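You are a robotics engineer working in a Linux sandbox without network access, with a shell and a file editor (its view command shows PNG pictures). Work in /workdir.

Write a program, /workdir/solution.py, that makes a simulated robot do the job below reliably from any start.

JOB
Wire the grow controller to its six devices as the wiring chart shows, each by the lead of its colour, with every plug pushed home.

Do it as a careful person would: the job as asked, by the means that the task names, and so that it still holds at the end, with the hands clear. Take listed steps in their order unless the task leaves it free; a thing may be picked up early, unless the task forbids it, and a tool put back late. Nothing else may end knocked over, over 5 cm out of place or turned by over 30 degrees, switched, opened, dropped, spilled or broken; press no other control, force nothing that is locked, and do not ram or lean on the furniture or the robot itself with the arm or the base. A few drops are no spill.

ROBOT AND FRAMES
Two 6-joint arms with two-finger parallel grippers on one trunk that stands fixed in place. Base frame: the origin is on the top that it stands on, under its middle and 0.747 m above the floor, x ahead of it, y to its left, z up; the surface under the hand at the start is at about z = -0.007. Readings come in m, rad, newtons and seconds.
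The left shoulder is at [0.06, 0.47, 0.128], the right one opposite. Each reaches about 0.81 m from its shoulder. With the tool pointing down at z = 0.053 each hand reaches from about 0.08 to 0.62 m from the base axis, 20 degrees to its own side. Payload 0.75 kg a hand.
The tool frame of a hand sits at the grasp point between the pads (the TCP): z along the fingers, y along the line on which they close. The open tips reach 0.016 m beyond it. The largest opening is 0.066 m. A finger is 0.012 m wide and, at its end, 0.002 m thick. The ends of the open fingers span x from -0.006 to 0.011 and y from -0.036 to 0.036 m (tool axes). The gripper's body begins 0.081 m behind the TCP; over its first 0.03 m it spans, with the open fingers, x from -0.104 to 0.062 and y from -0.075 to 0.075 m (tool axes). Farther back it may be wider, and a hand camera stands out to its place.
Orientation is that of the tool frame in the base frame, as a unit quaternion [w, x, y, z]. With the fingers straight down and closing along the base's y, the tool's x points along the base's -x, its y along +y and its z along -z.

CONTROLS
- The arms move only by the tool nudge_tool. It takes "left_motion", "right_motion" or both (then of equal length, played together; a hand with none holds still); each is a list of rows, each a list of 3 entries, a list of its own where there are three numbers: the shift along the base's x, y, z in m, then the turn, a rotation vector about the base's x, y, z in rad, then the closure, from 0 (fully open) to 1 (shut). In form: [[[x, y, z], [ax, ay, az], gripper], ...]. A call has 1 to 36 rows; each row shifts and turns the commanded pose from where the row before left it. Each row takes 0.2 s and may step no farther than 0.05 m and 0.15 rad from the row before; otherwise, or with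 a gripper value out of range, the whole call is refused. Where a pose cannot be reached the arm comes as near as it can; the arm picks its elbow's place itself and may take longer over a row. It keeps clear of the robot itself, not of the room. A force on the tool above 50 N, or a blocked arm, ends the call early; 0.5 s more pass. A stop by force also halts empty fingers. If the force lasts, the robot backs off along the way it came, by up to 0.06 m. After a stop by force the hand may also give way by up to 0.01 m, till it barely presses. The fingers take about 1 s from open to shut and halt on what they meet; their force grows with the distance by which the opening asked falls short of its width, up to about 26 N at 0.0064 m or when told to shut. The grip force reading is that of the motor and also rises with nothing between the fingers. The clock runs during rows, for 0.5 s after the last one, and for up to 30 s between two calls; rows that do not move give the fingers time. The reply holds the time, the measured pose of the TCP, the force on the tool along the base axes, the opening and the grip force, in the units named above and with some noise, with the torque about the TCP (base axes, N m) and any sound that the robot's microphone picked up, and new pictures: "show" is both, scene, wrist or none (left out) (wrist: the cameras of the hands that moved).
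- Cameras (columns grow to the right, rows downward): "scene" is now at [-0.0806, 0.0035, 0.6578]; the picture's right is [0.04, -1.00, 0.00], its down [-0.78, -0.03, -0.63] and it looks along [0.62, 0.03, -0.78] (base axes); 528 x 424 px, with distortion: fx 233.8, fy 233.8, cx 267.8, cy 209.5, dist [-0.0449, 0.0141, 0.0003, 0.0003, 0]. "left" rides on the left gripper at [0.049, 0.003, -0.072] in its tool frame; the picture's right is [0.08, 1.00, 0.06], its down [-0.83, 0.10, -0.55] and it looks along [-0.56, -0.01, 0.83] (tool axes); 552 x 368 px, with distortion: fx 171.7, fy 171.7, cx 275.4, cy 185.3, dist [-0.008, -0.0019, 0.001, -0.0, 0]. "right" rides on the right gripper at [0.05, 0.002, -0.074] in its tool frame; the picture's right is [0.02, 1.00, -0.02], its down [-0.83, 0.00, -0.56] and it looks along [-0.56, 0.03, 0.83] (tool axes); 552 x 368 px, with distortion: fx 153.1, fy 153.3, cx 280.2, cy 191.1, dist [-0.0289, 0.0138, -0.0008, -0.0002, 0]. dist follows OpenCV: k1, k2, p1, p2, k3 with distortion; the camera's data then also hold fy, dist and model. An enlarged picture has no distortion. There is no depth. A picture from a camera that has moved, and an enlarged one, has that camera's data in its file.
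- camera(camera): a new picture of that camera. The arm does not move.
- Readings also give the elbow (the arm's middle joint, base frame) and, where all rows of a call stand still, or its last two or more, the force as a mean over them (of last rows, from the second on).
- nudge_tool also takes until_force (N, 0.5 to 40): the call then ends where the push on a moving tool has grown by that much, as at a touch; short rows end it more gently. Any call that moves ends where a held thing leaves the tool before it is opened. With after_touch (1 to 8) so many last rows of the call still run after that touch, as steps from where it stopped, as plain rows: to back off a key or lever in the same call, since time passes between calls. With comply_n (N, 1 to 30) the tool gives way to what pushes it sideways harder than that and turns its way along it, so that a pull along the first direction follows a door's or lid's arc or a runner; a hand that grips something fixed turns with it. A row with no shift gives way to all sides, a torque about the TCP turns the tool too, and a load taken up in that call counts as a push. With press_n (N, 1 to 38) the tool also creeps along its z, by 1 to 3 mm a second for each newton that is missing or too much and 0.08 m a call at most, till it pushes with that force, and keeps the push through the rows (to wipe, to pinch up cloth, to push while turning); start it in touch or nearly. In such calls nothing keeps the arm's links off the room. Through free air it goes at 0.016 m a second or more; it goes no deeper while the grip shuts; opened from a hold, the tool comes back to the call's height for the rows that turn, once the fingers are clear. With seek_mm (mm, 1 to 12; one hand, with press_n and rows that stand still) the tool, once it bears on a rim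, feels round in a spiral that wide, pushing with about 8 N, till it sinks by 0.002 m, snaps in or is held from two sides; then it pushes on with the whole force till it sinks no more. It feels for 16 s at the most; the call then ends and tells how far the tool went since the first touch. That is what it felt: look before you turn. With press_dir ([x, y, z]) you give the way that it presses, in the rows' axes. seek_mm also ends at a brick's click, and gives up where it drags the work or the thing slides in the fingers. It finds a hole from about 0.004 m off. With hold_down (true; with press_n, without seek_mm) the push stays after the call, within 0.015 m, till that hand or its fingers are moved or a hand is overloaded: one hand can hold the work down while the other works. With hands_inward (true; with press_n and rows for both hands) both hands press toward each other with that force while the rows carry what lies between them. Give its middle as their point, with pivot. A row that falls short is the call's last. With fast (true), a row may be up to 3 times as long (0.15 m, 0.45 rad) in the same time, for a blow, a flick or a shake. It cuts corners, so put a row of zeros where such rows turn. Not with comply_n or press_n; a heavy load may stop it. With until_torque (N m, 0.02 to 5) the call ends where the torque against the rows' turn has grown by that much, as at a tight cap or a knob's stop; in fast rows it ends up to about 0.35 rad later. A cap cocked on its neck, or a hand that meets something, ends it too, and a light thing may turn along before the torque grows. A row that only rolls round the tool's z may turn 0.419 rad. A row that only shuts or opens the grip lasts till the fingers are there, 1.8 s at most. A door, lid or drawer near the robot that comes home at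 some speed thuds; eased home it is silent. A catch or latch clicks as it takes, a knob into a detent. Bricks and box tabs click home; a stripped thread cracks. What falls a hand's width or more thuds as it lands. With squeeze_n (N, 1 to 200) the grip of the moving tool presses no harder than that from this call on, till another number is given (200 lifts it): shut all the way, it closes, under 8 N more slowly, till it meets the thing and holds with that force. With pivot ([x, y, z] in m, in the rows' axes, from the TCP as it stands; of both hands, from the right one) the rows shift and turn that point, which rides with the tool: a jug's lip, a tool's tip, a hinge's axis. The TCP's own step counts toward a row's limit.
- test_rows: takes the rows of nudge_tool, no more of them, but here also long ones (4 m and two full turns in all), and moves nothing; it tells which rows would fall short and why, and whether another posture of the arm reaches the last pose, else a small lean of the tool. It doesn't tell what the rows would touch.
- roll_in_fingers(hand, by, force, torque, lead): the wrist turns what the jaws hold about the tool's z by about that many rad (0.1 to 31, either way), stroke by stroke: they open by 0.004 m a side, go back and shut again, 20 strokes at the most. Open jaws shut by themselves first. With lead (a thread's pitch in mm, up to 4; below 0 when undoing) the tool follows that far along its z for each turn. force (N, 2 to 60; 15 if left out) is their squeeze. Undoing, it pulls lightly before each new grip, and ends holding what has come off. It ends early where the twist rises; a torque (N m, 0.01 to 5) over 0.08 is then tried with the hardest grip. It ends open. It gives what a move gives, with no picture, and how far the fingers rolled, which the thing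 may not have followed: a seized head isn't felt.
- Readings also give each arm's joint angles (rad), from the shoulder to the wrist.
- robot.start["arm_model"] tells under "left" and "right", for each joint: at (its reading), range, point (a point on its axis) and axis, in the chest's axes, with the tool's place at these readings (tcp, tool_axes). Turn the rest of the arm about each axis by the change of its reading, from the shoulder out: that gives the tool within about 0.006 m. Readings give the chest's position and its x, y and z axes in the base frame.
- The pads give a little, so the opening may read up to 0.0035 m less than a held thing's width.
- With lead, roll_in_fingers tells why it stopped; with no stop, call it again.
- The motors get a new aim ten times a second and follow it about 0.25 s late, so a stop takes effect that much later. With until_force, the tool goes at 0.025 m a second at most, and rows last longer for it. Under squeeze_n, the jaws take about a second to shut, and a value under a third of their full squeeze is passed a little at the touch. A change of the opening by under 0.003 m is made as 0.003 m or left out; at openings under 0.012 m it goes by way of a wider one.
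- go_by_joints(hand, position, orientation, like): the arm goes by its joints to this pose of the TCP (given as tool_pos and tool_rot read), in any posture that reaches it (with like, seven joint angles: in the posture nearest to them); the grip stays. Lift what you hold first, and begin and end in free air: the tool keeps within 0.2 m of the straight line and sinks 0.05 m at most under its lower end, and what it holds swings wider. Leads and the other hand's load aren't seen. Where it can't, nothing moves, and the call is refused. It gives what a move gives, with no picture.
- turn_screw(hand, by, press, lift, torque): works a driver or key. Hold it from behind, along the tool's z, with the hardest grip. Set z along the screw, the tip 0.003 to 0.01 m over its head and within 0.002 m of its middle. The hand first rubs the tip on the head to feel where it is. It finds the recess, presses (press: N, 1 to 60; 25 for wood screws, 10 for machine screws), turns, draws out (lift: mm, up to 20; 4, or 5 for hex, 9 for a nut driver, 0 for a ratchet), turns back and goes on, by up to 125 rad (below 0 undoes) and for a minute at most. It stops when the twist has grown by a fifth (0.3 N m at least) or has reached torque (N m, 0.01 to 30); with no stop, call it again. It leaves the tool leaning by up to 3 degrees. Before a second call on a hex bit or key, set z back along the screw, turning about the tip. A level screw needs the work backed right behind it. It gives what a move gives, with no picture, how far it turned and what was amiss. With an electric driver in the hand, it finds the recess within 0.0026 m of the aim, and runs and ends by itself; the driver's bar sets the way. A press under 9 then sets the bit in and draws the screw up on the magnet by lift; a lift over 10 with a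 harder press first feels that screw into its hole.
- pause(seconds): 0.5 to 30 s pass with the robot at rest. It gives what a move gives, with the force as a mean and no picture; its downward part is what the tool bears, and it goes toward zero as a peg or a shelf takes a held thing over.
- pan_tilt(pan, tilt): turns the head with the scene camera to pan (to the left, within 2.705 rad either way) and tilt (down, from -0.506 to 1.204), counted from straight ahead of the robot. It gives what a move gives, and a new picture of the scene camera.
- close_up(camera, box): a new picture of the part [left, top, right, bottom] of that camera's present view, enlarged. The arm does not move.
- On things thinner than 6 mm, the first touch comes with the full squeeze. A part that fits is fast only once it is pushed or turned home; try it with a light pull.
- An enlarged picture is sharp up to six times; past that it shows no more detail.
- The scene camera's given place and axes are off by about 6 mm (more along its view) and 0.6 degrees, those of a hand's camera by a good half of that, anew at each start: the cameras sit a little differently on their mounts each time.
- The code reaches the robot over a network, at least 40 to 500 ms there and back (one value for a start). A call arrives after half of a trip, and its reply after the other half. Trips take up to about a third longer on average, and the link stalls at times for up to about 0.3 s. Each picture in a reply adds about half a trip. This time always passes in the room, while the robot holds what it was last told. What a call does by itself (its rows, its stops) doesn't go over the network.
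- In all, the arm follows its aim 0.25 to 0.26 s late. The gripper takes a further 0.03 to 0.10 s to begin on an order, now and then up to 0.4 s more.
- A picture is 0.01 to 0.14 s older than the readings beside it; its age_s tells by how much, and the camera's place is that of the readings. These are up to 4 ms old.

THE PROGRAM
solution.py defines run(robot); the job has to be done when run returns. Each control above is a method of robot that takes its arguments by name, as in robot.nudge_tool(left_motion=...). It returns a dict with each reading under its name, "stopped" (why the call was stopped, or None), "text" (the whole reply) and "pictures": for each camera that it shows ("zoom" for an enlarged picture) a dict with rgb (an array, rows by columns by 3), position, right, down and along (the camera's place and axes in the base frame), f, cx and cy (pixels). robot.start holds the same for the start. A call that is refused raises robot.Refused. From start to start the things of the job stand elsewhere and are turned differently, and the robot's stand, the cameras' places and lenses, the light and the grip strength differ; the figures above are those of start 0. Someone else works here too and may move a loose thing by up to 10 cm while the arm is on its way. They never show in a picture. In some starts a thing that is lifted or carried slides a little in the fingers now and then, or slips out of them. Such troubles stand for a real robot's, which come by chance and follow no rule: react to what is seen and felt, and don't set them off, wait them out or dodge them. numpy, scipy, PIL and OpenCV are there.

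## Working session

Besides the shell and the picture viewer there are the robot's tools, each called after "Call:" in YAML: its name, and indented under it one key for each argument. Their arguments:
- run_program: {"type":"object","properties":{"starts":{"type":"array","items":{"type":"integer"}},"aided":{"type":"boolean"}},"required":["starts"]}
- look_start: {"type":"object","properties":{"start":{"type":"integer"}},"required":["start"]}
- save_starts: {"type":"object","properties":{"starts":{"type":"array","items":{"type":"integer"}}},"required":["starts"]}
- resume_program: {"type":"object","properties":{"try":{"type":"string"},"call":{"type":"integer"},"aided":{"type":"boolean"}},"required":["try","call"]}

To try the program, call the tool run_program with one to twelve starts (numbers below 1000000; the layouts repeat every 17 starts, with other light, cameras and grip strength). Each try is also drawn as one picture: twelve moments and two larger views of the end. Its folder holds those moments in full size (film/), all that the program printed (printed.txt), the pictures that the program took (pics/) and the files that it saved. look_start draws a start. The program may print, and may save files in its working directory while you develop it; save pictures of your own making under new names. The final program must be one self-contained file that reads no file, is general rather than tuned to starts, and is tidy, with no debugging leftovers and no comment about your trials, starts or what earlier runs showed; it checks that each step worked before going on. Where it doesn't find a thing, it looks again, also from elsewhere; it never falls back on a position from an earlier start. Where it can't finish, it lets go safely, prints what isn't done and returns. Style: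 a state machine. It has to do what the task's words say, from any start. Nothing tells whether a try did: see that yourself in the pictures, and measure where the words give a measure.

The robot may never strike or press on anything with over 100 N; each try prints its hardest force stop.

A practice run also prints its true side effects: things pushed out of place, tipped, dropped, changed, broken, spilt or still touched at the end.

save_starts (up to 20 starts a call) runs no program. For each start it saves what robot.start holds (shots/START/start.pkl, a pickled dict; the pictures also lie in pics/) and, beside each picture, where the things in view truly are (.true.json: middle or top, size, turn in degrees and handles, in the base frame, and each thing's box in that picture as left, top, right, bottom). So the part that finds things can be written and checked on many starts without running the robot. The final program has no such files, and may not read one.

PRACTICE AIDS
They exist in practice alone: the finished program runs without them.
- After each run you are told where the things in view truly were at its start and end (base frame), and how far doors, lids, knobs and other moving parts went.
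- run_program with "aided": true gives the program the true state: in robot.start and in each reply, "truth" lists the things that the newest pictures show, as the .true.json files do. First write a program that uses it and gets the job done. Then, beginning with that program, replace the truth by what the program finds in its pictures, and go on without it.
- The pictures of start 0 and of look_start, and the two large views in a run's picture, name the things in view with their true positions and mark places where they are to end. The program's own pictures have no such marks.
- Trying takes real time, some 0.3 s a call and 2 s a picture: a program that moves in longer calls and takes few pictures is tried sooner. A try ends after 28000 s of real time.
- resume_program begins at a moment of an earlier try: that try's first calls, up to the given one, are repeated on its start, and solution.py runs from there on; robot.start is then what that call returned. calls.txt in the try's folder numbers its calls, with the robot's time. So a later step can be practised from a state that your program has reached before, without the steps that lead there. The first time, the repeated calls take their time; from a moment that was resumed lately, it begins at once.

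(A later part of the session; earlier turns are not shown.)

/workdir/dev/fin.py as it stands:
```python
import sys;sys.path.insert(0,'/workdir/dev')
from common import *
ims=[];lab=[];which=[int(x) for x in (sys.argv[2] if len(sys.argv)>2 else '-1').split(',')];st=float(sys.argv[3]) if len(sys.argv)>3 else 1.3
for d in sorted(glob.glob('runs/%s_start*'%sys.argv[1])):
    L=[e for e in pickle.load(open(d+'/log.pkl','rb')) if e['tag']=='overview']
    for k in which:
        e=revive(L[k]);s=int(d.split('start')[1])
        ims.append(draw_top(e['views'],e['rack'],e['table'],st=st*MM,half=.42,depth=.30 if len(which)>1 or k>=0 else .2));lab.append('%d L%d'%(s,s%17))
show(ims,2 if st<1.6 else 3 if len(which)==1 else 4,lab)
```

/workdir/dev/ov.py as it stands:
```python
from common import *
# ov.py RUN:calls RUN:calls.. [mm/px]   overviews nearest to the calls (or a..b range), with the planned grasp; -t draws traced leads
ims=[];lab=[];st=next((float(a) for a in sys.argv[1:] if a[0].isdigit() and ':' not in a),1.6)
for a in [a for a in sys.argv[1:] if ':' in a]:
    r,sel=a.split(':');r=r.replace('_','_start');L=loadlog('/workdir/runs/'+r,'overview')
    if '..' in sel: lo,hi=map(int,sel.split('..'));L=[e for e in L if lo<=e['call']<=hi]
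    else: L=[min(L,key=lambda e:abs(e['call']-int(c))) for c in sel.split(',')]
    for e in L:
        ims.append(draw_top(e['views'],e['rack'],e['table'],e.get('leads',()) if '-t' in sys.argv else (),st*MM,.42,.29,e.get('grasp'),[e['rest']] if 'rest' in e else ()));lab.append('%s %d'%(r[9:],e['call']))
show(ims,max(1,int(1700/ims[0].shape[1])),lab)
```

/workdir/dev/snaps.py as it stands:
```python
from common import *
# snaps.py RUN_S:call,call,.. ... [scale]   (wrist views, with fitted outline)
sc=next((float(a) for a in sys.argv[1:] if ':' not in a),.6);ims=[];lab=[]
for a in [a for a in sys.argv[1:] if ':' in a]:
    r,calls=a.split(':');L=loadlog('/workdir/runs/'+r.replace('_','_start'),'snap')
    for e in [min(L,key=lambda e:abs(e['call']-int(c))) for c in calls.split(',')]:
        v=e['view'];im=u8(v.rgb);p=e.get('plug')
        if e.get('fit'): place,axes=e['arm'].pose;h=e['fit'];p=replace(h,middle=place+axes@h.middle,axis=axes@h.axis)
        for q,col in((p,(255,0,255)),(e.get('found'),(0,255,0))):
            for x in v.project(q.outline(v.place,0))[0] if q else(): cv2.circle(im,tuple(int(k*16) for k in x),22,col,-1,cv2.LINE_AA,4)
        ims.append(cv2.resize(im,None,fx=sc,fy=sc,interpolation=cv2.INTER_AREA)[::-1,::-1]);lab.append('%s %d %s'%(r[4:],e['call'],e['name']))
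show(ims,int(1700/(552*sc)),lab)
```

Call:
run_program:
  starts: [86,89,94,95,100,97,98,92,88,99,91,93]

```text
start 86: the program ran to its end; ended at 860 s after 467 calls; force stops 0; side effects: none; picture: runs/027_start86/film.png
truly, at the start (base frame, m): red lead middle [0.139, 0.223, 0.002]; red plug middle [0.239, 0.204, 0.006], turned -111.0 degrees; red plug middle [0.196, 0.141, 0.006], turned -154.0 degrees; blue lead middle [0.19, -0.027, 0.002]; blue plug middle [0.306, -0.025, 0.006], turned -101.0 degrees; blue plug middle [0.248, -0.108, 0.006], turned -120.0 degrees; yellow lead middle [0.232, 0.342, 0.002]; yellow plug middle [0.324, 0.274, 0.006], turned -131.0 degrees; yellow plug middle [0.246, 0.252, 0.006], turned -159.0 degrees; black lead middle [0.195, -0.259, 0.002]; black plug middle [0.305, -0.244, 0.006], turned -90.0 degrees; black plug middle [0.277, -0.303, 0.006], turned -96.0 degrees; white lead middle [0.16, 0.054, 0.002]; white plug middle [0.249, 0.104, 0.006], turned -72.0 degrees; white plug middle [0.263, 0.058, 0.006], turned -74.0 degrees; green lead middle [0.173, -0.136, 0.003]
truly, at the end (base frame, m): red lead middle [0.31, 0.224, 0.024]; red plug middle [0.376, 0.358, 0.037], turned -93.0 degrees; red plug middle [0.357, 0.08, 0.037], turned -95.0 degrees; blue lead middle [0.275, 0.2, 0.021]; blue plug middle [0.37, 0.278, 0.037], turned -93.0 degrees; blue plug middle [0.359, 0.111, 0.037], turned -94.0 degrees; yellow lead middle [0.269, 0.126, 0.018]; yellow plug middle [0.365, 0.193, 0.037], turned -93.0 degrees; yellow plug middle [0.354, 0.05, 0.036], turned -95.0 degrees; black lead middle [0.251, -0.077, 0.018]; black plug middle [0.348, -0.044, 0.036], turned -94.0 degrees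; black plug middle [0.342, -0.126, 0.036], turned -94.0 degrees; white lead middle [0.267, -0.092, 0.025]; white plug middle [0.354, 0.018, 0.037], turned -94.0 degrees; white plug middle [0.337, -0.21, 0.037], turned -95.0 degrees; green lead middle [0.285, -0.148, 0.027]
home 12 troubles 0 calls 467

start 89: the program ran to its end; ended at 1035 s after 565 calls; force stops 0; side effects: none; picture: runs/027_start89/film.png
truly, at the start (base frame, m): red lead middle [0.166, 0.158, -0.004]; red plug middle [0.251, 0.193, 0.0], turned -94.0 degrees; red plug middle [0.264, 0.094, 0.0], turned -125.0 degrees; blue lead middle [0.098, 0.055, -0.004]; blue plug middle [0.189, 0.014, 0.0], turned -128.0 degrees; blue plug middle [0.16, -0.024, 0.0], turned -128.0 degrees; yellow lead middle [0.183, 0.308, -0.004]; yellow plug middle [0.295, 0.289, 0.0], turned -101.0 degrees; yellow plug middle [0.228, 0.222, 0.0], turned -128.0 degrees; black lead middle [0.061, -0.283, -0.004]; black plug middle [0.137, -0.234, 0.0], turned -82.0 degrees; black plug middle [0.172, -0.292, 0.0], turned -85.0 degrees; white lead middle [0.096, 0.086, -0.002]; white plug middle [0.205, 0.116, 0.0], turned -86.0 degrees; white plug middle [0.165, 0.101, 0.003], turned -45.0 degrees; green lead middle [0.104, -0.153, -0.004]
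truly, at the end (base frame, m): red lead middle [0.256, 0.212, 0.017]; red plug middle [0.342, 0.335, 0.03], turned -103.0 degrees; red plug middle [0.278, 0.063, 0.029], turned -105.0 degrees; blue lead middle [0.217, 0.175, 0.016]; blue plug middle [0.322, 0.257, 0.03], turned -99.0 degrees; blue plug middle [0.284, 0.091, 0.03], turned -101.0 degrees; yellow lead middle [0.201, 0.127, 0.014]; yellow plug middle [0.305, 0.175, 0.03], turned -103.0 degrees; yellow plug middle [0.271, 0.034, 0.029], turned -105.0 degrees; black lead middle [0.149, -0.074, 0.011]; black plug middle [0.251, -0.054, 0.029], turned -102.0 degrees; black plug middle [0.231, -0.137, 0.03], turned -103.0 degrees; white lead middle [0.167, -0.083, 0.022]; white plug middle [0.211, -0.219, 0.03], turned 77.0 degrees; white plug middle [0.266, 0.004, 0.03], turned 78.0 degrees; green lead middle [0.174, -0.148, 0.021]
home 12 troubles 0 calls 565

start 94: the program ran to its end; ended at 756 s after 464 calls; force stops 0; side effects: none; picture: runs/027_start94/film.png
truly, at the start (base frame, m): red lead middle [0.272, 0.119, -0.003]; red plug middle [0.374, 0.153, 0.002], turned -95.0 degrees; red plug middle [0.364, 0.069, 0.002], turned -97.0 degrees; blue lead middle [0.167, -0.076, -0.003]; blue plug middle [0.275, -0.076, 0.002], turned -97.0 degrees; blue plug middle [0.241, -0.134, 0.002], turned -130.0 degrees; yellow lead middle [0.257, 0.351, -0.003]; yellow plug middle [0.337, 0.302, 0.002], turned -151.0 degrees; yellow plug middle [0.295, 0.248, 0.002], turned -150.0 degrees; black lead middle [0.247, -0.384, -0.003]; black plug middle [0.292, -0.278, 0.002], turned -29.0 degrees; black plug middle [0.312, -0.336, 0.002], turned -22.0 degrees; white lead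 middle [0.163, -0.001, -0.003]; white plug middle [0.271, 0.039, 0.002], turned -77.0 degrees; white plug middle [0.249, -0.025, 0.002], turned -82.0 degrees; green lead middle [0.236, -0.217, -0.003]
truly, at the end (base frame, m): red lead middle [0.335, 0.134, 0.019]; red plug middle [0.406, 0.266, 0.032], turned -94.0 degrees; red plug middle [0.378, -0.01, 0.032], turned -96.0 degrees; blue lead middle [0.301, 0.11, 0.013]; blue plug middle [0.397, 0.187, 0.031], turned -95.0 degrees; blue plug middle [0.381, 0.02, 0.031], turned -96.0 degrees; yellow lead middle [0.291, 0.039, 0.012]; yellow plug middle [0.389, 0.103, 0.031], turned -97.0 degrees; yellow plug middle [0.374, -0.041, 0.031], turned -96.0 degrees; black lead middle [0.267, -0.163, 0.012]; black plug middle [0.365, -0.133, 0.032], turned -96.0 degrees; black plug middle [0.356, -0.215, 0.031], turned -96.0 degrees; white lead middle [0.283, -0.178, 0.02]; white plug middle [0.373, -0.072, 0.032], turned -96.0 degrees; white plug middle [0.349, -0.3, 0.032], turned -97.0 degrees; green lead middle [0.301, -0.235, 0.022]
home 12 troubles 0 calls 464

start 95: the program ran to its end; ended at 1143 s after 557 calls; force stops 0; side effects: none; picture: runs/027_start95/film.png
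truly, at the start (base frame, m): red lead middle [0.165, 0.091, -0.004]; red plug middle [0.251, 0.13, 0.0], turned -89.0 degrees; red plug middle [0.271, 0.051, 0.0], turned -102.0 degrees; blue lead middle [0.12, -0.086, -0.004]; blue plug middle [0.215, -0.054, 0.0], turned -85.0 degrees; blue plug middle [0.22, -0.102, 0.0], turned -85.0 degrees; yellow lead middle [0.226, 0.201, -0.004]; yellow plug middle [0.309, 0.263, 0.0], turned -67.0 degrees; yellow plug middle [0.331, 0.186, 0.0], turned -85.0 degrees; black lead middle [0.143, -0.258, -0.003]; black plug middle [0.216, -0.307, 0.0], turned -133.0 degrees; black plug middle [0.206, -0.343, 0.0], turned -144.0 degrees; white lead middle [0.161, -0.006, -0.004]; white plug middle [0.268, -0.002, 0.0], turned -98.0 degrees; white plug middle [0.249, -0.028, 0.0], turned -83.0 degrees; green lead middle [0.123, -0.165, -0.004]
truly, at the end (base frame, m): red lead middle [0.296, 0.134, 0.017]; red plug middle [0.381, 0.258, 0.03], turned -102.0 degrees; red plug middle [0.322, -0.014, 0.03], turned -104.0 degrees; blue lead middle [0.259, 0.118, 0.014]; blue plug middle [0.363, 0.18, 0.03], turned -102.0 degrees; blue plug middle [0.328, 0.015, 0.03], turned -102.0 degrees; yellow lead middle [0.242, 0.045, 0.011]; yellow plug middle [0.346, 0.097, 0.03], turned -103.0 degrees; yellow plug middle [0.315, -0.044, 0.03], turned -103.0 degrees; black lead middle [0.196, -0.153, 0.013]; black plug middle [0.296, -0.134, 0.03], turned -102.0 degrees; black plug middle [0.278, -0.216, 0.03], turned -103.0 degrees; white lead middle [0.209, -0.171, 0.021]; white plug middle [0.311, -0.075, 0.03], turned -102.0 degrees; white plug middle [0.261, -0.299, 0.03], turned -103.0 degrees; green lead middle [0.221, -0.229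, 0.022]
home 12 troubles 0 calls 557

start 100: the program ran to its end; ended at 659 s after 429 calls; force stops 0; side effects: none; picture: runs/027_start100/film.png
truly, at the start (base frame, m): red lead middle [0.213, 0.126, 0.001]; red plug middle [0.318, 0.159, 0.005], turned -90.0 degrees; red plug middle [0.296, 0.057, 0.005], turned -112.0 degrees; blue lead middle [0.113, -0.157, 0.004]; blue plug middle [0.167, -0.061, 0.005], turned -39.0 degrees; blue plug middle [0.211, -0.148, 0.005], turned -45.0 degrees; yellow lead middle [0.226, 0.296, 0.001]; yellow plug middle [0.328, 0.255, 0.005], turned -121.0 degrees; yellow plug middle [0.275, 0.218, 0.005], turned -124.0 degrees; black lead middle [0.128, -0.273, 0.001]; black plug middle [0.223, -0.287, 0.005], turned -108.0 degrees; black plug middle [0.217, -0.313, 0.005], turned -109.0 degrees; white lead middle [0.21, 0.038, 0.001]; white plug middle [0.312, -0.016, 0.005], turned -135.0 degrees; white plug middle [0.259, -0.032, 0.005], turned -123.0 degrees; green lead middle [0.156, -0.185, 0.006]
truly, at the end (base frame, m): red lead middle [0.292, 0.126, 0.027]; red plug middle [0.366, 0.258, 0.034], turned -97.0 degrees; red plug middle [0.33, -0.02, 0.034], turned -98.0 degrees; blue lead middle [0.26, 0.11, 0.02]; blue plug middle [0.354, 0.179, 0.034], turned -96.0 degrees; blue plug middle [0.333, 0.01, 0.034], turned -98.0 degrees; yellow lead middle [0.246, 0.036, 0.017]; yellow plug middle [0.345, 0.095, 0.034], turned -97.0 degrees; yellow plug middle [0.326, -0.049, 0.034], turned -99.0 degrees; black lead middle [0.215, -0.17, 0.016]; black plug middle [0.314, -0.137, 0.034], turned -97.0 degrees; black plug middle [0.303, -0.222, 0.034], turned -98.0 degrees; white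 lead middle [0.231, -0.185, 0.023]; white plug middle [0.324, -0.079, 0.034], turned -97.0 degrees; white plug middle [0.292, -0.307, 0.034], turned -98.0 degrees; green lead middle [0.248, -0.24, 0.026]
home 12 troubles 0 calls 429

start 97: the program ran to its end; ended at 900 s after 535 calls; force stops 0; side effects: none; picture: runs/027_start97/film.png
truly, at the start (base frame, m): red lead middle [0.233, 0.055, 0.001]; red plug middle [0.336, 0.073, 0.004], turned -94.0 degrees; red plug middle [0.322, 0.015, 0.004], turned -109.0 degrees; blue lead middle [0.119, -0.07, -0.001]; blue plug middle [0.221, -0.096, 0.004], turned -119.0 degrees; blue plug middle [0.193, -0.123, 0.004], turned -104.0 degrees; yellow lead middle [0.195, 0.233, -0.001]; yellow plug middle [0.298, 0.214, 0.004], turned -93.0 degrees; yellow plug middle [0.229, 0.133, 0.004], turned -176.0 degrees; black lead middle [0.104, -0.281, 0.002]; black plug middle [0.199, -0.315, 0.004], turned -119.0 degrees; black plug middle [0.171, -0.353, 0.004], turned -122.0 degrees; white lead middle [0.218, -0.005, 0.001]; white plug middle [0.321, -0.045, 0.004], turned -120.0 degrees; white plug middle [0.288, -0.061, 0.004], turned -107.0 degrees; green lead middle [0.1, -0.255, 0.0]
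truly, at the end (base frame, m): red lead middle [0.326, 0.084, 0.02]; red plug middle [0.41, 0.211, 0.034], turned -99.0 degrees; red plug middle [0.356, -0.062, 0.034], turned -103.0 degrees; blue lead middle [0.291, 0.068, 0.015]; blue plug middle [0.394, 0.132, 0.034], turned -100.0 degrees; blue plug middle [0.362, -0.031, 0.033], turned -101.0 degrees; yellow lead middle [0.276, -0.006, 0.014]; yellow plug middle [0.378, 0.049, 0.033], turned -102.0 degrees; yellow plug middle [0.35, -0.092, 0.034], turned -102.0 degrees; black lead middle [0.262, -0.24, 0.021]; black plug middle [0.316, -0.265, 0.033], turned 75.0 degrees; black plug middle [0.332, -0.184, 0.034], turned 80.0 degrees; white lead middle [0.249, -0.22, 0.015]; white plug middle [0.346, -0.123, 0.034], turned -102.0 degrees; white plug middle [0.301, -0.348, 0.034], turned -102.0 degrees; green lead middle [0.259, -0.28, 0.019]
home 12 troubles 1 calls 535

start 98: the program ran to its end; ended at 962 s after 570 calls; force stops 1, the hardest at 50 N; side effects: none; picture: runs/027_start98/film.png
truly, at the start (base frame, m): red lead middle [0.141, 0.173, -0.001]; red plug middle [0.238, 0.203, 0.003], turned -88.0 degrees; red plug middle [0.24, 0.155, 0.003], turned -88.0 degrees; blue lead middle [0.181, -0.025, 0.001]; blue plug middle [0.287, -0.014, 0.003], turned -84.0 degrees; blue plug middle [0.264, -0.081, 0.003], turned -109.0 degrees; yellow lead middle [0.04, 0.191, -0.001]; yellow plug middle [0.073, 0.281, 0.003], turned -40.0 degrees; yellow plug middle [0.142, 0.238, 0.003], turned -61.0 degrees; black lead middle [0.134, -0.206, -0.001]; black plug middle [0.238, -0.234, 0.003], turned -104.0 degrees; black plug middle [0.204, -0.261, 0.003], turned -113.0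 degrees; white lead middle [0.159, 0.014, -0.001]; white plug middle [0.226, 0.07, 0.003], turned -65.0 degrees; white plug middle [0.252, 0.071, 0.003], turned -45.0 degrees; green lead middle [0.21, -0.162, -0.001]
truly, at the end (base frame, m): red lead middle [0.204, 0.218, 0.02]; red plug middle [0.232, 0.366, 0.034], turned -75.0 degrees; red plug middle [0.291, 0.097, 0.034], turned -80.0 degrees; blue lead middle [0.208, 0.208, 0.019]; blue plug middle [0.284, 0.128, 0.034], turned -72.0 degrees; blue plug middle [0.249, 0.289, 0.034], turned 104.0 degrees; yellow lead middle [0.223, 0.14, 0.019]; yellow plug middle [0.267, 0.206, 0.034], turned -78.0 degrees; yellow plug middle [0.298, 0.065, 0.034], turned -78.0 degrees; black lead middle [0.233, -0.085, 0.016]; black plug middle [0.319, -0.028, 0.034], turned -77.0 degrees; black plug middle [0.336, -0.107, 0.033], turned -77.0 degrees; white lead middle [0.255, -0.089, 0.016]; white plug middle [0.307, 0.034, 0.034], turned -77.0 degrees; white plug middle [0.356, -0.189, 0.034], turned -78.0 degrees; green lead middle [0.287, -0.145, 0.024]
home 12 troubles 4 calls 570

start 92: the program ran to its end; ended at 928 s after 494 calls; force stops 0; side effects: none; picture: runs/027_start92/film.png
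truly, at the start (base frame, m): red lead middle [0.177, 0.098, -0.007]; red plug middle [0.284, 0.088, -0.003], turned -105.0 degrees; red plug middle [0.251, 0.039, -0.003], turned -105.0 degrees; blue lead middle [0.225, -0.13, -0.002]; blue plug middle [0.317, -0.091, -0.003], turned -84.0 degrees; blue plug middle [0.315, -0.12, -0.003], turned -64.0 degrees; yellow lead middle [0.235, 0.241, -0.007]; yellow plug middle [0.294, 0.169, -0.003], turned -168.0 degrees; yellow plug middle [0.264, 0.149, -0.003], turned -174.0 degrees; black lead middle [0.21, -0.277, -0.007]; black plug middle [0.286, -0.345, -0.003], turned -144.0 degrees; black plug middle [0.219, -0.383, -0.003], turned -164.0 degrees; white lead middle [0.239, -0.045, -0.007]; white plug middle [0.314, 0.024, -0.003], turned -39.0 degrees; white plug middle [0.333, -0.018, -0.003], turned -62.0 degrees; green lead middle [0.156, -0.106, -0.007]
truly, at the end (base frame, m): red lead middle [0.308, 0.127, 0.017]; red plug middle [0.386, 0.256, 0.027], turned -96.0 degrees; red plug middle [0.348, -0.018, 0.027], turned -100.0 degrees; blue lead middle [0.275, 0.105, 0.012]; blue plug middle [0.374, 0.178, 0.027], turned -98.0 degrees; blue plug middle [0.352, 0.011, 0.027], turned -98.0 degrees; yellow lead middle [0.263, 0.025, 0.009]; yellow plug middle [0.363, 0.093, 0.027], turned -97.0 degrees; yellow plug middle [0.343, -0.05, 0.027], turned -98.0 degrees; black lead middle [0.231, -0.17, 0.01]; black plug middle [0.331, -0.142, 0.027], turned -97.0 degrees; black plug middle [0.319, -0.224, 0.027], turned -96.0 degrees; white lead middle [0.256, -0.172, 0.013]; white plug middle [0.34, -0.081, 0.027], turned -98.0 degrees; white plug middle [0.309, -0.308, 0.027], turned -98.0 degrees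; green lead middle [0.263, -0.242, 0.013]
home 12 troubles 0 calls 494

start 88: the program ran to its end; ended at 905 s after 549 calls; force stops 5, the hardest at 50 N; side effects: none; picture: runs/027_start88/film.png
truly, at the start (base frame, m): red lead middle [0.225, 0.113, 0.003]; red plug middle [0.326, 0.109, 0.006], turned -105.0 degrees; red plug middle [0.311, 0.062, 0.006], turned -107.0 degrees; blue lead middle [0.219, -0.123, 0.002]; blue plug middle [0.321, -0.122, 0.006], turned -104.0 degrees; blue plug middle [0.308, -0.147, 0.006], turned -87.0 degrees; yellow lead middle [0.347, 0.24, 0.002]; yellow plug middle [0.349, 0.155, 0.006], turned 180.0 degrees; yellow plug middle [0.365, 0.139, 0.006], turned -164.0 degrees; black lead middle [0.165, -0.271, 0.003]; black plug middle [0.267, -0.31, 0.006], turned -121.0 degrees; black plug middle [0.217, -0.346, 0.006], turned -119.0 degrees; white lead middle [0.179, 0.066, 0.003]; white plug middle [0.269, 0.03, 0.006], turned -129.0 degrees; white plug middle [0.248, -0.016, 0.006], turned -127.0 degrees; green lead middle [0.188, -0.211, 0.002]
truly, at the end (base frame, m): red lead middle [0.331, 0.11, 0.018]; red plug middle [0.408, 0.237, 0.036], turned -100.0 degrees; red plug middle [0.355, -0.037, 0.036], turned -104.0 degrees; blue lead middle [0.295, 0.09, 0.012]; blue plug middle [0.392, 0.159, 0.036], turned -102.0 degrees; blue plug middle [0.361, -0.007, 0.036], turned -103.0 degrees; yellow lead middle [0.306, 0.028, 0.024]; yellow plug middle [0.377, 0.076, 0.036], turned -102.0 degrees; yellow plug middle [0.349, -0.067, 0.035], turned -103.0 degrees; black lead middle [0.232, -0.179, 0.018]; black plug middle [0.332, -0.157, 0.036], turned -100.0 degrees; black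 plug middle [0.316, -0.239, 0.036], turned -100.0 degrees; white lead middle [0.252, -0.19, 0.017]; white plug middle [0.346, -0.097, 0.036], turned -101.0 degrees; white plug middle [0.301, -0.323, 0.036], turned -101.0 degrees; green lead middle [0.259, -0.254, 0.025]
home 12 troubles 1 calls 549

start 99: the program ran to its end; ended at 850 s after 511 calls; force stops 0; side effects: none; picture: runs/027_start99/film.png
truly, at the start (base frame, m): red lead middle [0.161, 0.188, 0.002]; red plug middle [0.252, 0.175, 0.005], turned -114.0 degrees; red plug middle [0.257, 0.15, 0.004], turned -100.0 degrees; blue lead middle [0.214, -0.031, 0.0]; blue plug middle [0.3, 0.0, 0.004], turned -84.0 degrees; blue plug middle [0.317, -0.02, 0.004], turned -77.0 degrees; yellow lead middle [0.152, 0.211, 0.003]; yellow plug middle [0.176, 0.304, 0.004], turned -34.0 degrees; yellow plug middle [0.27, 0.241, 0.004], turned -69.0 degrees; black lead middle [0.274, -0.234, 0.0]; black plug middle [0.34, -0.157, 0.004], turned -64.0 degrees; black plug middle [0.388, -0.254, 0.004], turned -90.0 degrees; white lead middle [0.229, 0.077, 0.0]; white plug middle [0.321, 0.113, 0.004], turned -85.0 degrees; white plug middle [0.332, 0.068, 0.004], turned -83.0 degrees; green lead middle [0.197, -0.127, 0.0]
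truly, at the end (base frame, m): red lead middle [0.27, 0.224, 0.036]; red plug middle [0.297, 0.372, 0.034], turned -78.0 degrees; red plug middle [0.35, 0.097, 0.034], turned 101.0 degrees; blue lead middle [0.251, 0.186, 0.027]; blue plug middle [0.311, 0.293, 0.034], turned -78.0 degrees; blue plug middle [0.344, 0.127, 0.034], turned -79.0 degrees; yellow lead middle [0.271, 0.146, 0.029]; yellow plug middle [0.328, 0.21, 0.034], turned -80.0 degrees; yellow plug middle [0.356, 0.068, 0.034], turned -81.0 degrees; black lead middle [0.316, -0.025, 0.046]; black plug middle [0.373, -0.021, 0.034], turned -80.0 degrees; black plug middle [0.389, -0.104, 0.034], turned -81.0 degrees; white lead middle [0.309, -0.09, 0.02]; white plug middle [0.364, 0.038, 0.034], turned -78.0 degrees; white plug middle [0.406, -0.187, 0.034], turned -80.0 degrees; green lead middle [0.342, -0.139, 0.022]
home 12 troubles 0 calls 511

start 91: the program ran to its end; ended at 1124 s after 601 calls; force stops 0; side effects: none; picture: runs/027_start91/film.png
truly, at the start (base frame, m): red lead middle [0.056, 0.151, 0.003]; red plug middle [0.164, 0.166, 0.007], turned -86.0 degrees; red plug middle [0.136, 0.091, 0.007], turned -107.0 degrees; blue lead middle [0.084, -0.085, 0.003]; blue plug middle [0.174, -0.073, 0.007], turned -104.0 degrees; blue plug middle [0.189, -0.097, 0.007], turned -83.0 degrees; yellow lead middle [0.184, 0.314, 0.004]; yellow plug middle [0.268, 0.284, 0.007], turned -91.0 degrees; yellow plug middle [0.283, 0.312, 0.007], turned -105.0 degrees; black lead middle [0.08, -0.284, 0.003]; black plug middle [0.153, -0.234, 0.007], turned -85.0 degrees; black plug middle [0.196, -0.304, 0.007], turned -91.0 degrees; white lead middle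 [0.136, 0.098, 0.003]; white plug middle [0.256, 0.088, 0.007], turned -111.0 degrees; white plug middle [0.193, 0.022, 0.007], turned -114.0 degrees; green lead middle [0.117, -0.22, 0.004]
truly, at the end (base frame, m): red lead middle [0.233, 0.167, 0.025]; red plug middle [0.312, 0.296, 0.038], turned -99.0 degrees; red plug middle [0.269, 0.022, 0.038], turned -99.0 degrees; blue lead middle [0.198, 0.15, 0.021]; blue plug middle [0.299, 0.217, 0.038], turned -99.0 degrees; blue plug middle [0.274, 0.053, 0.038], turned -99.0 degrees; yellow lead middle [0.185, 0.074, 0.018]; yellow plug middle [0.286, 0.133, 0.037], turned -99.0 degrees; yellow plug middle [0.264, -0.01, 0.038], turned -99.0 degrees; black lead middle [0.179, -0.135, 0.028]; black plug middle [0.249, -0.103, 0.037], turned -100.0 degrees; black plug middle [0.236, -0.184, 0.037], turned -98.0 degrees; white lead middle [0.164, -0.151, 0.038]; white plug middle [0.261, -0.041, 0.037], turned -98.0 degrees; white plug middle [0.225, -0.267, 0.038], turned -100.0 degrees; green lead middle [0.193, -0.199, 0.036]
home 12 troubles 3 calls 601

start 93: the program ran to its end; ended at 1075 s after 530 calls; force stops 0; side effects: none; picture: runs/027_start93/film.png
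truly, at the start (base frame, m): red lead middle [0.317, 0.276, -0.005]; red plug middle [0.41, 0.214, -0.003], turned -151.0 degrees; red plug middle [0.336, 0.179, -0.003], turned -135.0 degrees; blue lead middle [0.271, 0.024, -0.007]; blue plug middle [0.36, -0.023, -0.003], turned -132.0 degrees; blue plug middle [0.329, -0.059, -0.003], turned -132.0 degrees; yellow lead middle [0.289, 0.302, -0.007]; yellow plug middle [0.393, 0.332, -0.003], turned -94.0 degrees; yellow plug middle [0.376, 0.235, -0.003], turned -107.0 degrees; black lead middle [0.205, -0.255, -0.007]; black plug middle [0.288, -0.224, -0.003], turned -88.0 degrees; black plug middle [0.311, -0.246, -0.003], turned -79.0 degrees; white lead middle [0.262, 0.146, -0.007]; white plug middle [0.334, 0.068, -0.003], turned -149.0 degrees; white plug middle [0.309, 0.065, -0.003], turned -134.0 degrees; green lead middle [0.14, -0.039, -0.007]
truly, at the end (base frame, m): red lead middle [0.38, 0.21, 0.02]; red plug middle [0.471, 0.33, 0.028], turned -102.0 degrees; red plug middle [0.406, 0.061, 0.028], turned -105.0 degrees; blue lead middle [0.346, 0.191, 0.008]; blue plug middle [0.452, 0.252, 0.028], turned -102.0 degrees; blue plug middle [0.414, 0.092, 0.028], turned -104.0 degrees; yellow lead middle [0.327, 0.125, 0.01]; yellow plug middle [0.432, 0.17, 0.028], turned -105.0 degrees; yellow plug middle [0.398, 0.03, 0.028], turned -105.0 degrees; black lead middle [0.273, -0.08, 0.011]; black plug middle [0.376, -0.063, 0.028], turned -103.0 degrees; black plug middle [0.357, -0.141, 0.028], turned -103.0 degrees; white lead middle [0.291, -0.095, 0.009]; white plug middle [0.393, -0.002, 0.028], turned -103.0 degrees; white plug middle [0.339, -0.224, 0.028], turned -104.0 degrees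; green lead middle [0.296, -0.153, 0.019]
home 12 troubles 0 calls 530
```

```bash
cd /workdir && cp -r src old/src_027; python dev/sum.py 027; python dev/fin.py 027 -1 1.3
```

```text
== 027_start86 L1 HOME 12 calls 467 real 1222 sim 858.2 picks 17 clear 4 snaps 12
396 L whi1>10 (108 16) h14 c3.1 DRAW: w5.3
== 027_start88 L3 HOME 12 calls 549 real 1335 sim 904.5 picks 18 clear 1 snaps 12
84 L red1>1 (57 127) h-39 c0.1: w-1.1..>~ 8N/7.7!
130 L whi1>10 (145 42) h-91 c2.1 VIA: w-1.1 lay(147 -71) !thud@142
148 R whi1>10 (116 4) h-36 c0.2: w-1.1 haul..> 14N/13.4!
180 R whi0>3 (147 -104) h12 c3.6 DRAW: w2.3
224 L yel1>2 (36 219) h-64 c4.2 DRAW: w3.9
239 L yel1>2 (55 237) h-86 c4.7 DRAW: w3.5
254 L blu0>7 (30 -44) h-2 c0.3: w-1.5 haul.>~ 8N/6.9!
283 L blu1>0 (34 185) h16 c0.1: w-1.5..>...>~ 8N/6.8!
320 L yel1>2 (76 315) h-62 c2.2: w-1.3.>~ !STOP~~ !STOP~~ !STOP !STOP~~~~ !press_home@351 yellow plug has not snappe. grip_behind !shove_home@357 yellow plug has not snappe
365 L yel1>2 (15 15) h0 c0.0 VIA: regrip 12N/6.9 !STOP
381 L yel0>8 (213 37) h-165 c0.1: w-1.5...>~ 8N/6.9!
440 R gre1>11 (36 -173) h-22 c0.1: w-1.2.>~ 14N/13.1!
503 R bla1>9 (111 -235) h-58 c0.1: w-1.1..>...>.>~ 14N/8.4
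== 027_start89 L4 HOME 12 calls 565 real 1609 sim 1033.1 picks 20 clear 3 snaps 12
73 L red1>1 (33 72) h-22 c0.1: w-1.4...>..>~~ 14N/7.6
114 L red0>6 (64 165) h36 c0.1: w-1.4.>~ 8N/6.5!
191 L yel0>8 (96 229) h81 c3.8 DRAW: w3.5
297 L whi1>10 (75 89) h13 c4.4 DRAW: w3.5
312 L whi1>10 (163 89) h-67 c3.4 DRAW: !STOP w3.5
362 R bla0>5 (81 -276) h21 c0.1: w-1.4.>..>~ 14N/7.5
487 R whi1>10 (96 1) h-30 c0.1: w-1.4 haul..> 14N/10.9!
520 R whi0>3 (146 -158) h-14 c3.9 DRAW: w3.5
== 027_start91 L6 HOME 12 calls 601 real 2306 sim 1122.0 picks 24 clear 4 snaps 12
330 R gre0>4 (34 -162) h60 c4.6 DRAW: !approach@332 green not where seen
340 R gre0>4 (34 -162) h59 c5.2 DRAW: w3.5
355 R gre0>4 (74 -188) h82 c13.6 DRAW: w5.8
387 R gre0>4 (78 -168) h37 c3.9 DRAW: !approach@389 green not where seen
397 R gre0>4 (78 -168) h37 c5.5 DRAW: !STOP w2.9
413 R whi1>10 (74 35) h-14 c0.1: w-1.3 haul.> 14N/19.5!
529 R gre0>4 (72 -170) h44 c20.3 DRAW: w4.6
544 R gre0>4 (94 -173) h56 c0.6: w-1.0 !carry@555 green plug has slid in fin lay(160 -169)
565 R gre0>4 (160 -154) h22 c0.1: w-1.3.> !press_home@585 green plug has not snapped. grip_behind 8N/12.3 shove_home
== 027_start92 L7 HOME 12 calls 494 real 1303 sim 926.3 picks 18 clear 3 snaps 12
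186 R gre1>11 (93 -124) h-25 c0.1: w-1.1.>~~~ 14N/17.4!
247 R whi0>3 (143 -166) h92 c3.6: w-1.3..>.> 10N/13.4
310 L red1>1 (113 118) h-65 c3.1 DRAW: w5.5
424 R bla0>5 (30 -283) h-47 c4.9 DRAW: w3.6
== 027_start93 L8 HOME 12 calls 530 real 1404 sim 1071.6 picks 19 clear 2 snaps 12
248 L gre1>11 (130 -159) h-67 c3.3 DRAW: w3.8
382 L red0>6 (30 250) h20 c8.9 DRAW: w3.8
397 L red0>6 (126 199) h51 c4.1 DRAW: w3.8
412 L red0>6 (191 133) h72 c0.1: w-1.4...>.>.> 10N/7.2
484 L yel0>8 (88 157) h39 c4.1 DRAW: w3.8
== 027_start94 L9 HOME 12 calls 464 real 1095 sim 754.9 picks 14 clear 2 snaps 12
125 L blu0>7 (108 -30) h-2 c0.1: w-1.2...>~ 8N/7.8!
293 R gre1>11 (34 -192) h-22 c0.1: w-1.0.>..> 14N/13.7
387 L yel1>2 (122 294) h-54 c0.1: w-1.2.>.>.>.>~ 8N/7.7
== 027_start95 L10 HOME 12 calls 557 real 1896 sim 1139.3 picks 17 clear 5 snaps 12
138 R bla1>9 (69 -267) h-69 c0.3: w-1.0...>...>...>~ 14N/9.2
248 R whi1>10 (83 17) h17 c0.1: w-1.1.>.> 12N/10.9
375 L red0>6 (101 175) h52 c0.1: w-1.0.>.> 12N/8.6
410 L yel1>2 (125 214) h-2 c0.1: w-1.1..>.>...> 10N/8.0
453 L yel0>8 (119 227) h75 c0.1: w-1.0...>.> 10N/8.3
488 L blu0>7 (117 -32) h-9 c1.8: w-1.2..>...>~ 12N/7.9
== 027_start97 L12 HOME 12 calls 535 real 1275 sim 899.5 picks 17 clear 0 snaps 12
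110 R bla0>5 (162 -281) h-129 c3.1 DRAW: w5.4
126 R bla0>5 (146 -265) h-138 c0.1: w-1.0.>.>.> 14N/9.4
170 R bla1>9 (124 -307) h-120 c3.5 VIA: !pick@177 did not get black plug alo w-8.5
185 R bla1>9 (124 -307) h-118 c4.6 DRAW: w3.6
217 R bla1>9 (167 -86) h-171 c0.1: w-1.2.>.> 12N/9.2
252 R whi1>10 (82 34) h-6 c0.1: w-1.2.>.> 14N/12.1
315 L red0>6 (117 84) h70 c0.1: w-1.2 haul.>.>.>~ 12N/7.8
388 L blu0>7 (139 -24) h-21 c0.1: w-1.3.>~ 8N/7.8!
416 L blu1>0 (143 36) h-82 c0.1: w-1.2.>.>.>~~ 12N/6.4
== 027_start98 L13 HOME 12 calls 570 real 1501 sim 961.6 picks 20 clear 0 snaps 12
56 L whi1>10 (58 30) h32 c3.1 DRAW: w3.6
71 L red0>6 (43 163) h-10 c0.1: w-1.4...>..> 10N/8.4
108 L red1>1 (53 127) h-45 c0.1: w-1.4.>.> 12N/8.2
233 L yel0>8 (173 237) h94 c2.5 VIA: w-1.4 lay(134 190) !thud@246
283 L blu0>7 (84 -137) h-35 c0.1: w-1.4 !STOP !haul@291 left arm was stopped: stop lay(101 -9)
348 L blu1>0 (108 136) h-160 c4.4 DRAW: w13.5
363 L blu1>0 (124 152) h-174 c4.4: w-1.0 !carry@372 blue plug has slid in fing lay(161 111)
382 L blu1>0 (153 112) h-48 c0.1: w-1.0 !carry@391 blue plug has slid in fing lay(186 148)
401 L blu1>0 (183 149) h-62 c0.2: w-1.0 !carry@412 blue plug has slid in fing lay(156 190)
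422 R gre0>4 (52 -159) h4 c0.1: w-1.0...> 14N/14.0!
== 027_start99 L14 HOME 12 calls 511 real 1380 sim 849.1 picks 15 clear 3 snaps 12
79 L blu0>7 (79 -41) h-5 c0.1: w-1.7..>...> 10N/7.9
265 R bla1>9 (112 -268) h-70 c0.1: w-1.0...>...>.>~ 10N/7.2
369 L yel1>2 (67 202) h18 c0.1: w-1.0...>.>~~ 12N/7.0
408 L yel0>8 (122 293) h95 c0.1: w-1.0..>..>.>~ 10N/8.0
== 027_start100 L15 HOME 12 calls 429 real 1011 sim 658.8 picks 13 clear 0 snaps 12
201 R gre1>11 (90 -211) h-36 c0.1: w-1.2.>~~ 14N/16.3!
321 L yel0>8 (82 233) h62 c3.5 DRAW: w3.6
```

View /workdir/dev/m.png

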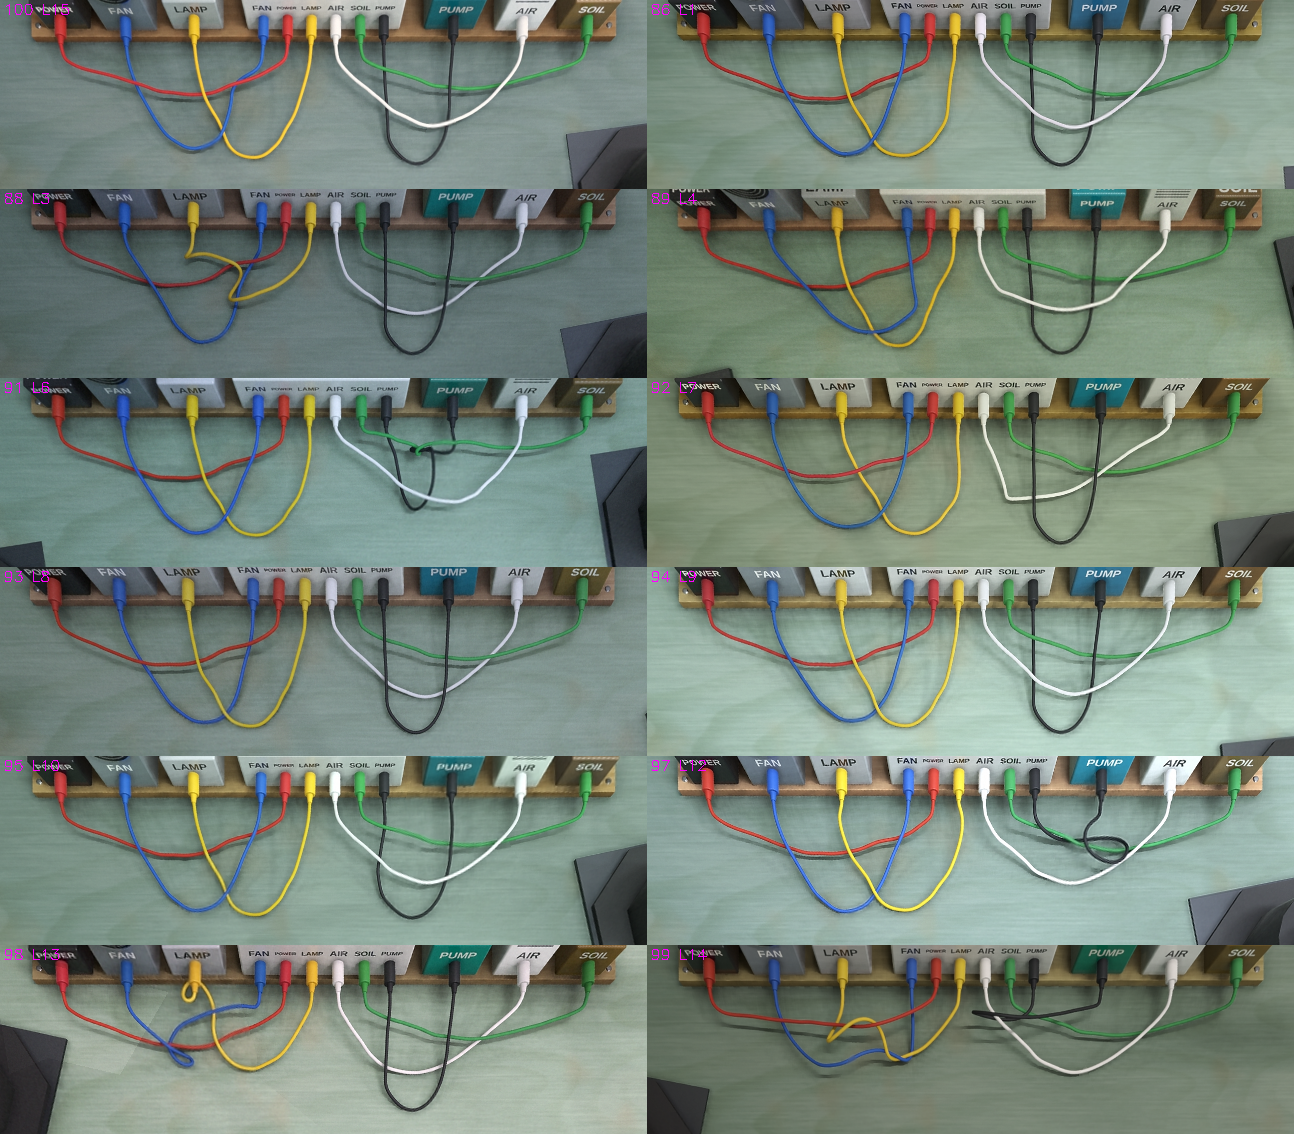

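```bash
cd /workdir && grep -h "^HOME" runs/027_start*/log.txt | sed 's/np.float64//g; s/[()]//g'; ls runs/027_start88; python dev/ov.py 027_91:330,355,387,529,544 027_98:283,348,363,382,401 1.6
```

```text
HOME 12 out {0: 0.9, 1: 0.1, 2: 0.8, 3: 0.3, 4: -0.3, 5: -0.7, 6: 0.9, 7: -0.6, 8: 0.5, 9: 0.6, 10: -0.1, 11: -0.2}
HOME 12 out {0: -0.5, 1: -0.4, 2: 0.5, 3: -0.5, 4: -0.1, 5: -0.8, 6: 0.3, 7: -0.7, 8: 0.2, 9: 0.3, 10: -0.8, 11: -0.3}
HOME 12 out {0: 0.1, 1: -0.1, 2: 0.8, 3: -0.1, 4: 0.2, 5: -0.3, 6: -2.6, 7: -0.4, 8: 0.4, 9: 1.2, 10: 0.1, 11: -0.1}
HOME 12 out {0: 0.4, 1: 0.2, 2: 0.9, 3: -0.3, 4: -0.3, 5: -0.5, 6: 1.0, 7: -0.3, 8: 0.2, 9: 0.7, 10: 0.7, 11: -0.2}
HOME 12 out {0: 0.0, 1: -0.2, 2: 0.2, 3: 0.0, 4: 0.1, 5: -0.2, 6: -0.1, 7: -0.6, 8: 0.0, 9: 1.1, 10: -0.2, 11: -0.5}
HOME 12 out {0: 0.1, 1: 0.2, 2: 1.2, 3: 1.4, 4: -0.1, 5: -0.6, 6: -0.2, 7: -0.6, 8: 0.6, 9: 1.2, 10: 0.4, 11: -0.0}
HOME 12 out {0: 0.2, 1: 0.3, 2: 0.8, 3: 0.2, 4: -0.0, 5: -0.0, 6: -1.6, 7: -0.4, 8: 0.8, 9: 1.2, 10: 0.0, 11: -0.1}
HOME 12 out {0: 0.2, 1: 0.0, 2: 1.2, 3: 0.3, 4: -0.1, 5: -0.5, 6: 0.0, 7: 0.0, 8: 1.1, 9: 1.1, 10: -1.2, 11: -0.2}
HOME 12 out {0: 0.3, 1: 0.1, 2: 0.7, 3: -0.2, 4: -0.5, 5: -0.5, 6: -1.1, 7: -0.3, 8: 0.8, 9: 1.3, 10: -0.0, 11: -0.0}
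HOME 12 out {0: 0.4, 1: 0.2, 2: 0.5, 3: -0.2, 4: 0.3, 5: -0.5, 6: 0.3, 7: -0.2, 8: 0.7, 9: 1.5, 10: 0.8, 11: -0.2}
HOME 12 out {0: 0.3, 1: -0.1, 2: 0.6, 3: -0.1, 4: 0.1, 5: -0.3, 6: -1.0, 7: -0.4, 8: 1.6, 9: 1.0, 10: -0.5, 11: -0.2}
HOME 12 out {0: -0.0, 1: -0.4, 2: 0.6, 3: -0.5, 4: -0.0, 5: -0.6, 6: -0.8, 7: -0.2, 8: 0.7, 9: 0.5, 10: -0.1, 11: -0.4}
calls.txt
film
film.png
log.pkl
log.txt
pics
printed.txt
solution.py
```

View /workdir/dev/m.png

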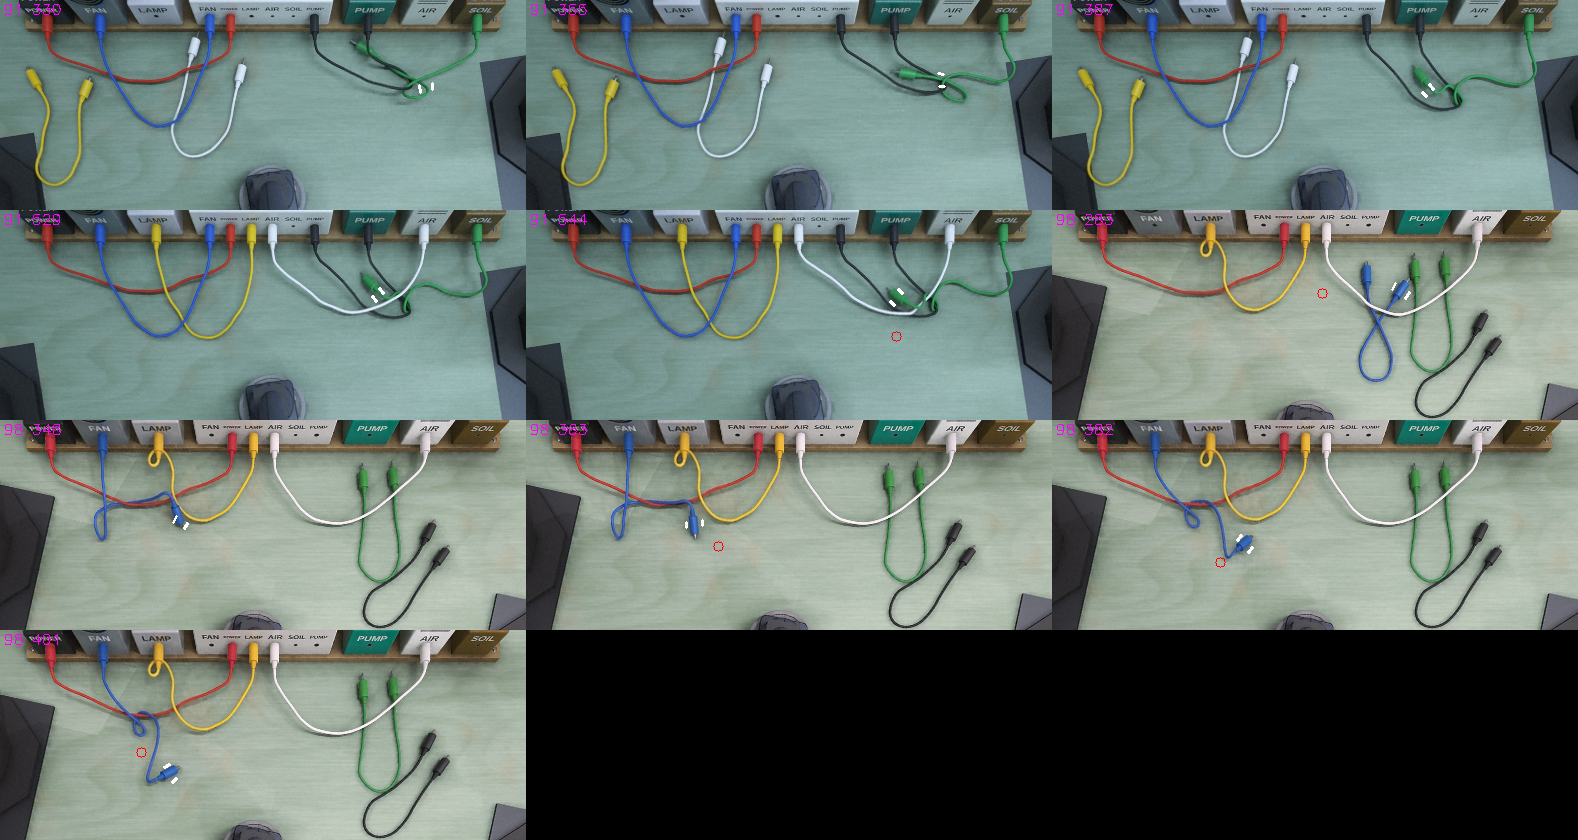

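```bash
cd /workdir && grep -B3 "has slid" runs/027_start98/log.txt runs/027_start91/log.txt | cut -c1-170; grep "\[291\]" runs/027_start98/log.txt; python dev/snaps.py 027_98:372,391,410,412 027_91:553,555 0.5
```

```text
runs/027_start98/log.txt-364-365 612s approach>pick moved (-2.0 1.0 -0.0) sc 0.59
runs/027_start98/log.txt-366-370 621s pick>carry  w-1.0 touch -3.7 table -3.7 held mid (-3.0 0.0 12.3) tilt 20.2 yaw -0.0 sc 0.59
runs/027_start98/log.txt-    held mid (-0.6 0.2 6.5) tilt 45.2 yaw -0.2 sc 0.34 w 12.9 tip (-40.7 -0.2 23.1)
runs/027_start98/log.txt:371-372 629s carry>lay_down TROUBLE the blue plug has slid in the fingers
--
runs/027_start98/log.txt-383-384 651s approach>pick moved (-2.6 -0.1 -0.0) sc 0.72
runs/027_start98/log.txt-385-389 661s pick>carry  w-1.0 touch -3.9 table -3.7 held mid (3.1 -0.0 10.1) tilt 20.1 yaw 0.0 sc 0.72
runs/027_start98/log.txt-    held mid (0.4 0.4 7.5) tilt 45.4 yaw -1.5 sc 0.41 w 12.9 tip (-35.3 0.7 23.5)
runs/027_start98/log.txt:390-391 663s carry>lay_down TROUBLE the blue plug has slid in the fingers
--
runs/027_start98/log.txt-404-408 696s pick>carry  w-1.0 touch -4.0 table -3.7 held mid (4.2 -0.0 9.5) tilt 20.5 yaw -0.0 sc 0.67
runs/027_start98/log.txt-    held mid (1.7 0.4 7.5) tilt 44.2 yaw -0.8 sc 0.54 w 12.9 tip (-35.3 0.1 21.5)
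runs/027_start98/log.txt-    held mid (6.7 0.3 3.1) tilt 37.6 yaw -1.4 sc 0.35 w 12.9 tip (-20.9 -2.5 4.4)
runs/027_start98/log.txt:409-412 702s carry>lay_down TROUBLE the blue plug has slid in the fingers
--
runs/027_start91/log.txt-547-551 1035s pick>carry  w-1.0 touch 1.8 table 1.6 held mid (3.0 -0.0 10.7) tilt 20.1 yaw -0.0 sc 0.74
runs/027_start91/log.txt-    held mid (2.3 -0.3 7.9) tilt 39.5 yaw 1.1 sc 0.60 w 12.8 tip (-35.5 -2.7 22.8)
runs/027_start91/log.txt-    held mid (5.7 -0.3 4.9) tilt 35.6 yaw 1.2 sc 0.34 w 12.8 tip (-18.9 2.9 2.9)
runs/027_start91/log.txt:552-555 1042s carry>lay_down TROUBLE the green plug has slid in the fingers
  [291] STOP stopped in row 9 (left hand): the force on the tool passed its limit at 50 N (the readings are from after the stop); the commanded pose is now the measured one
```

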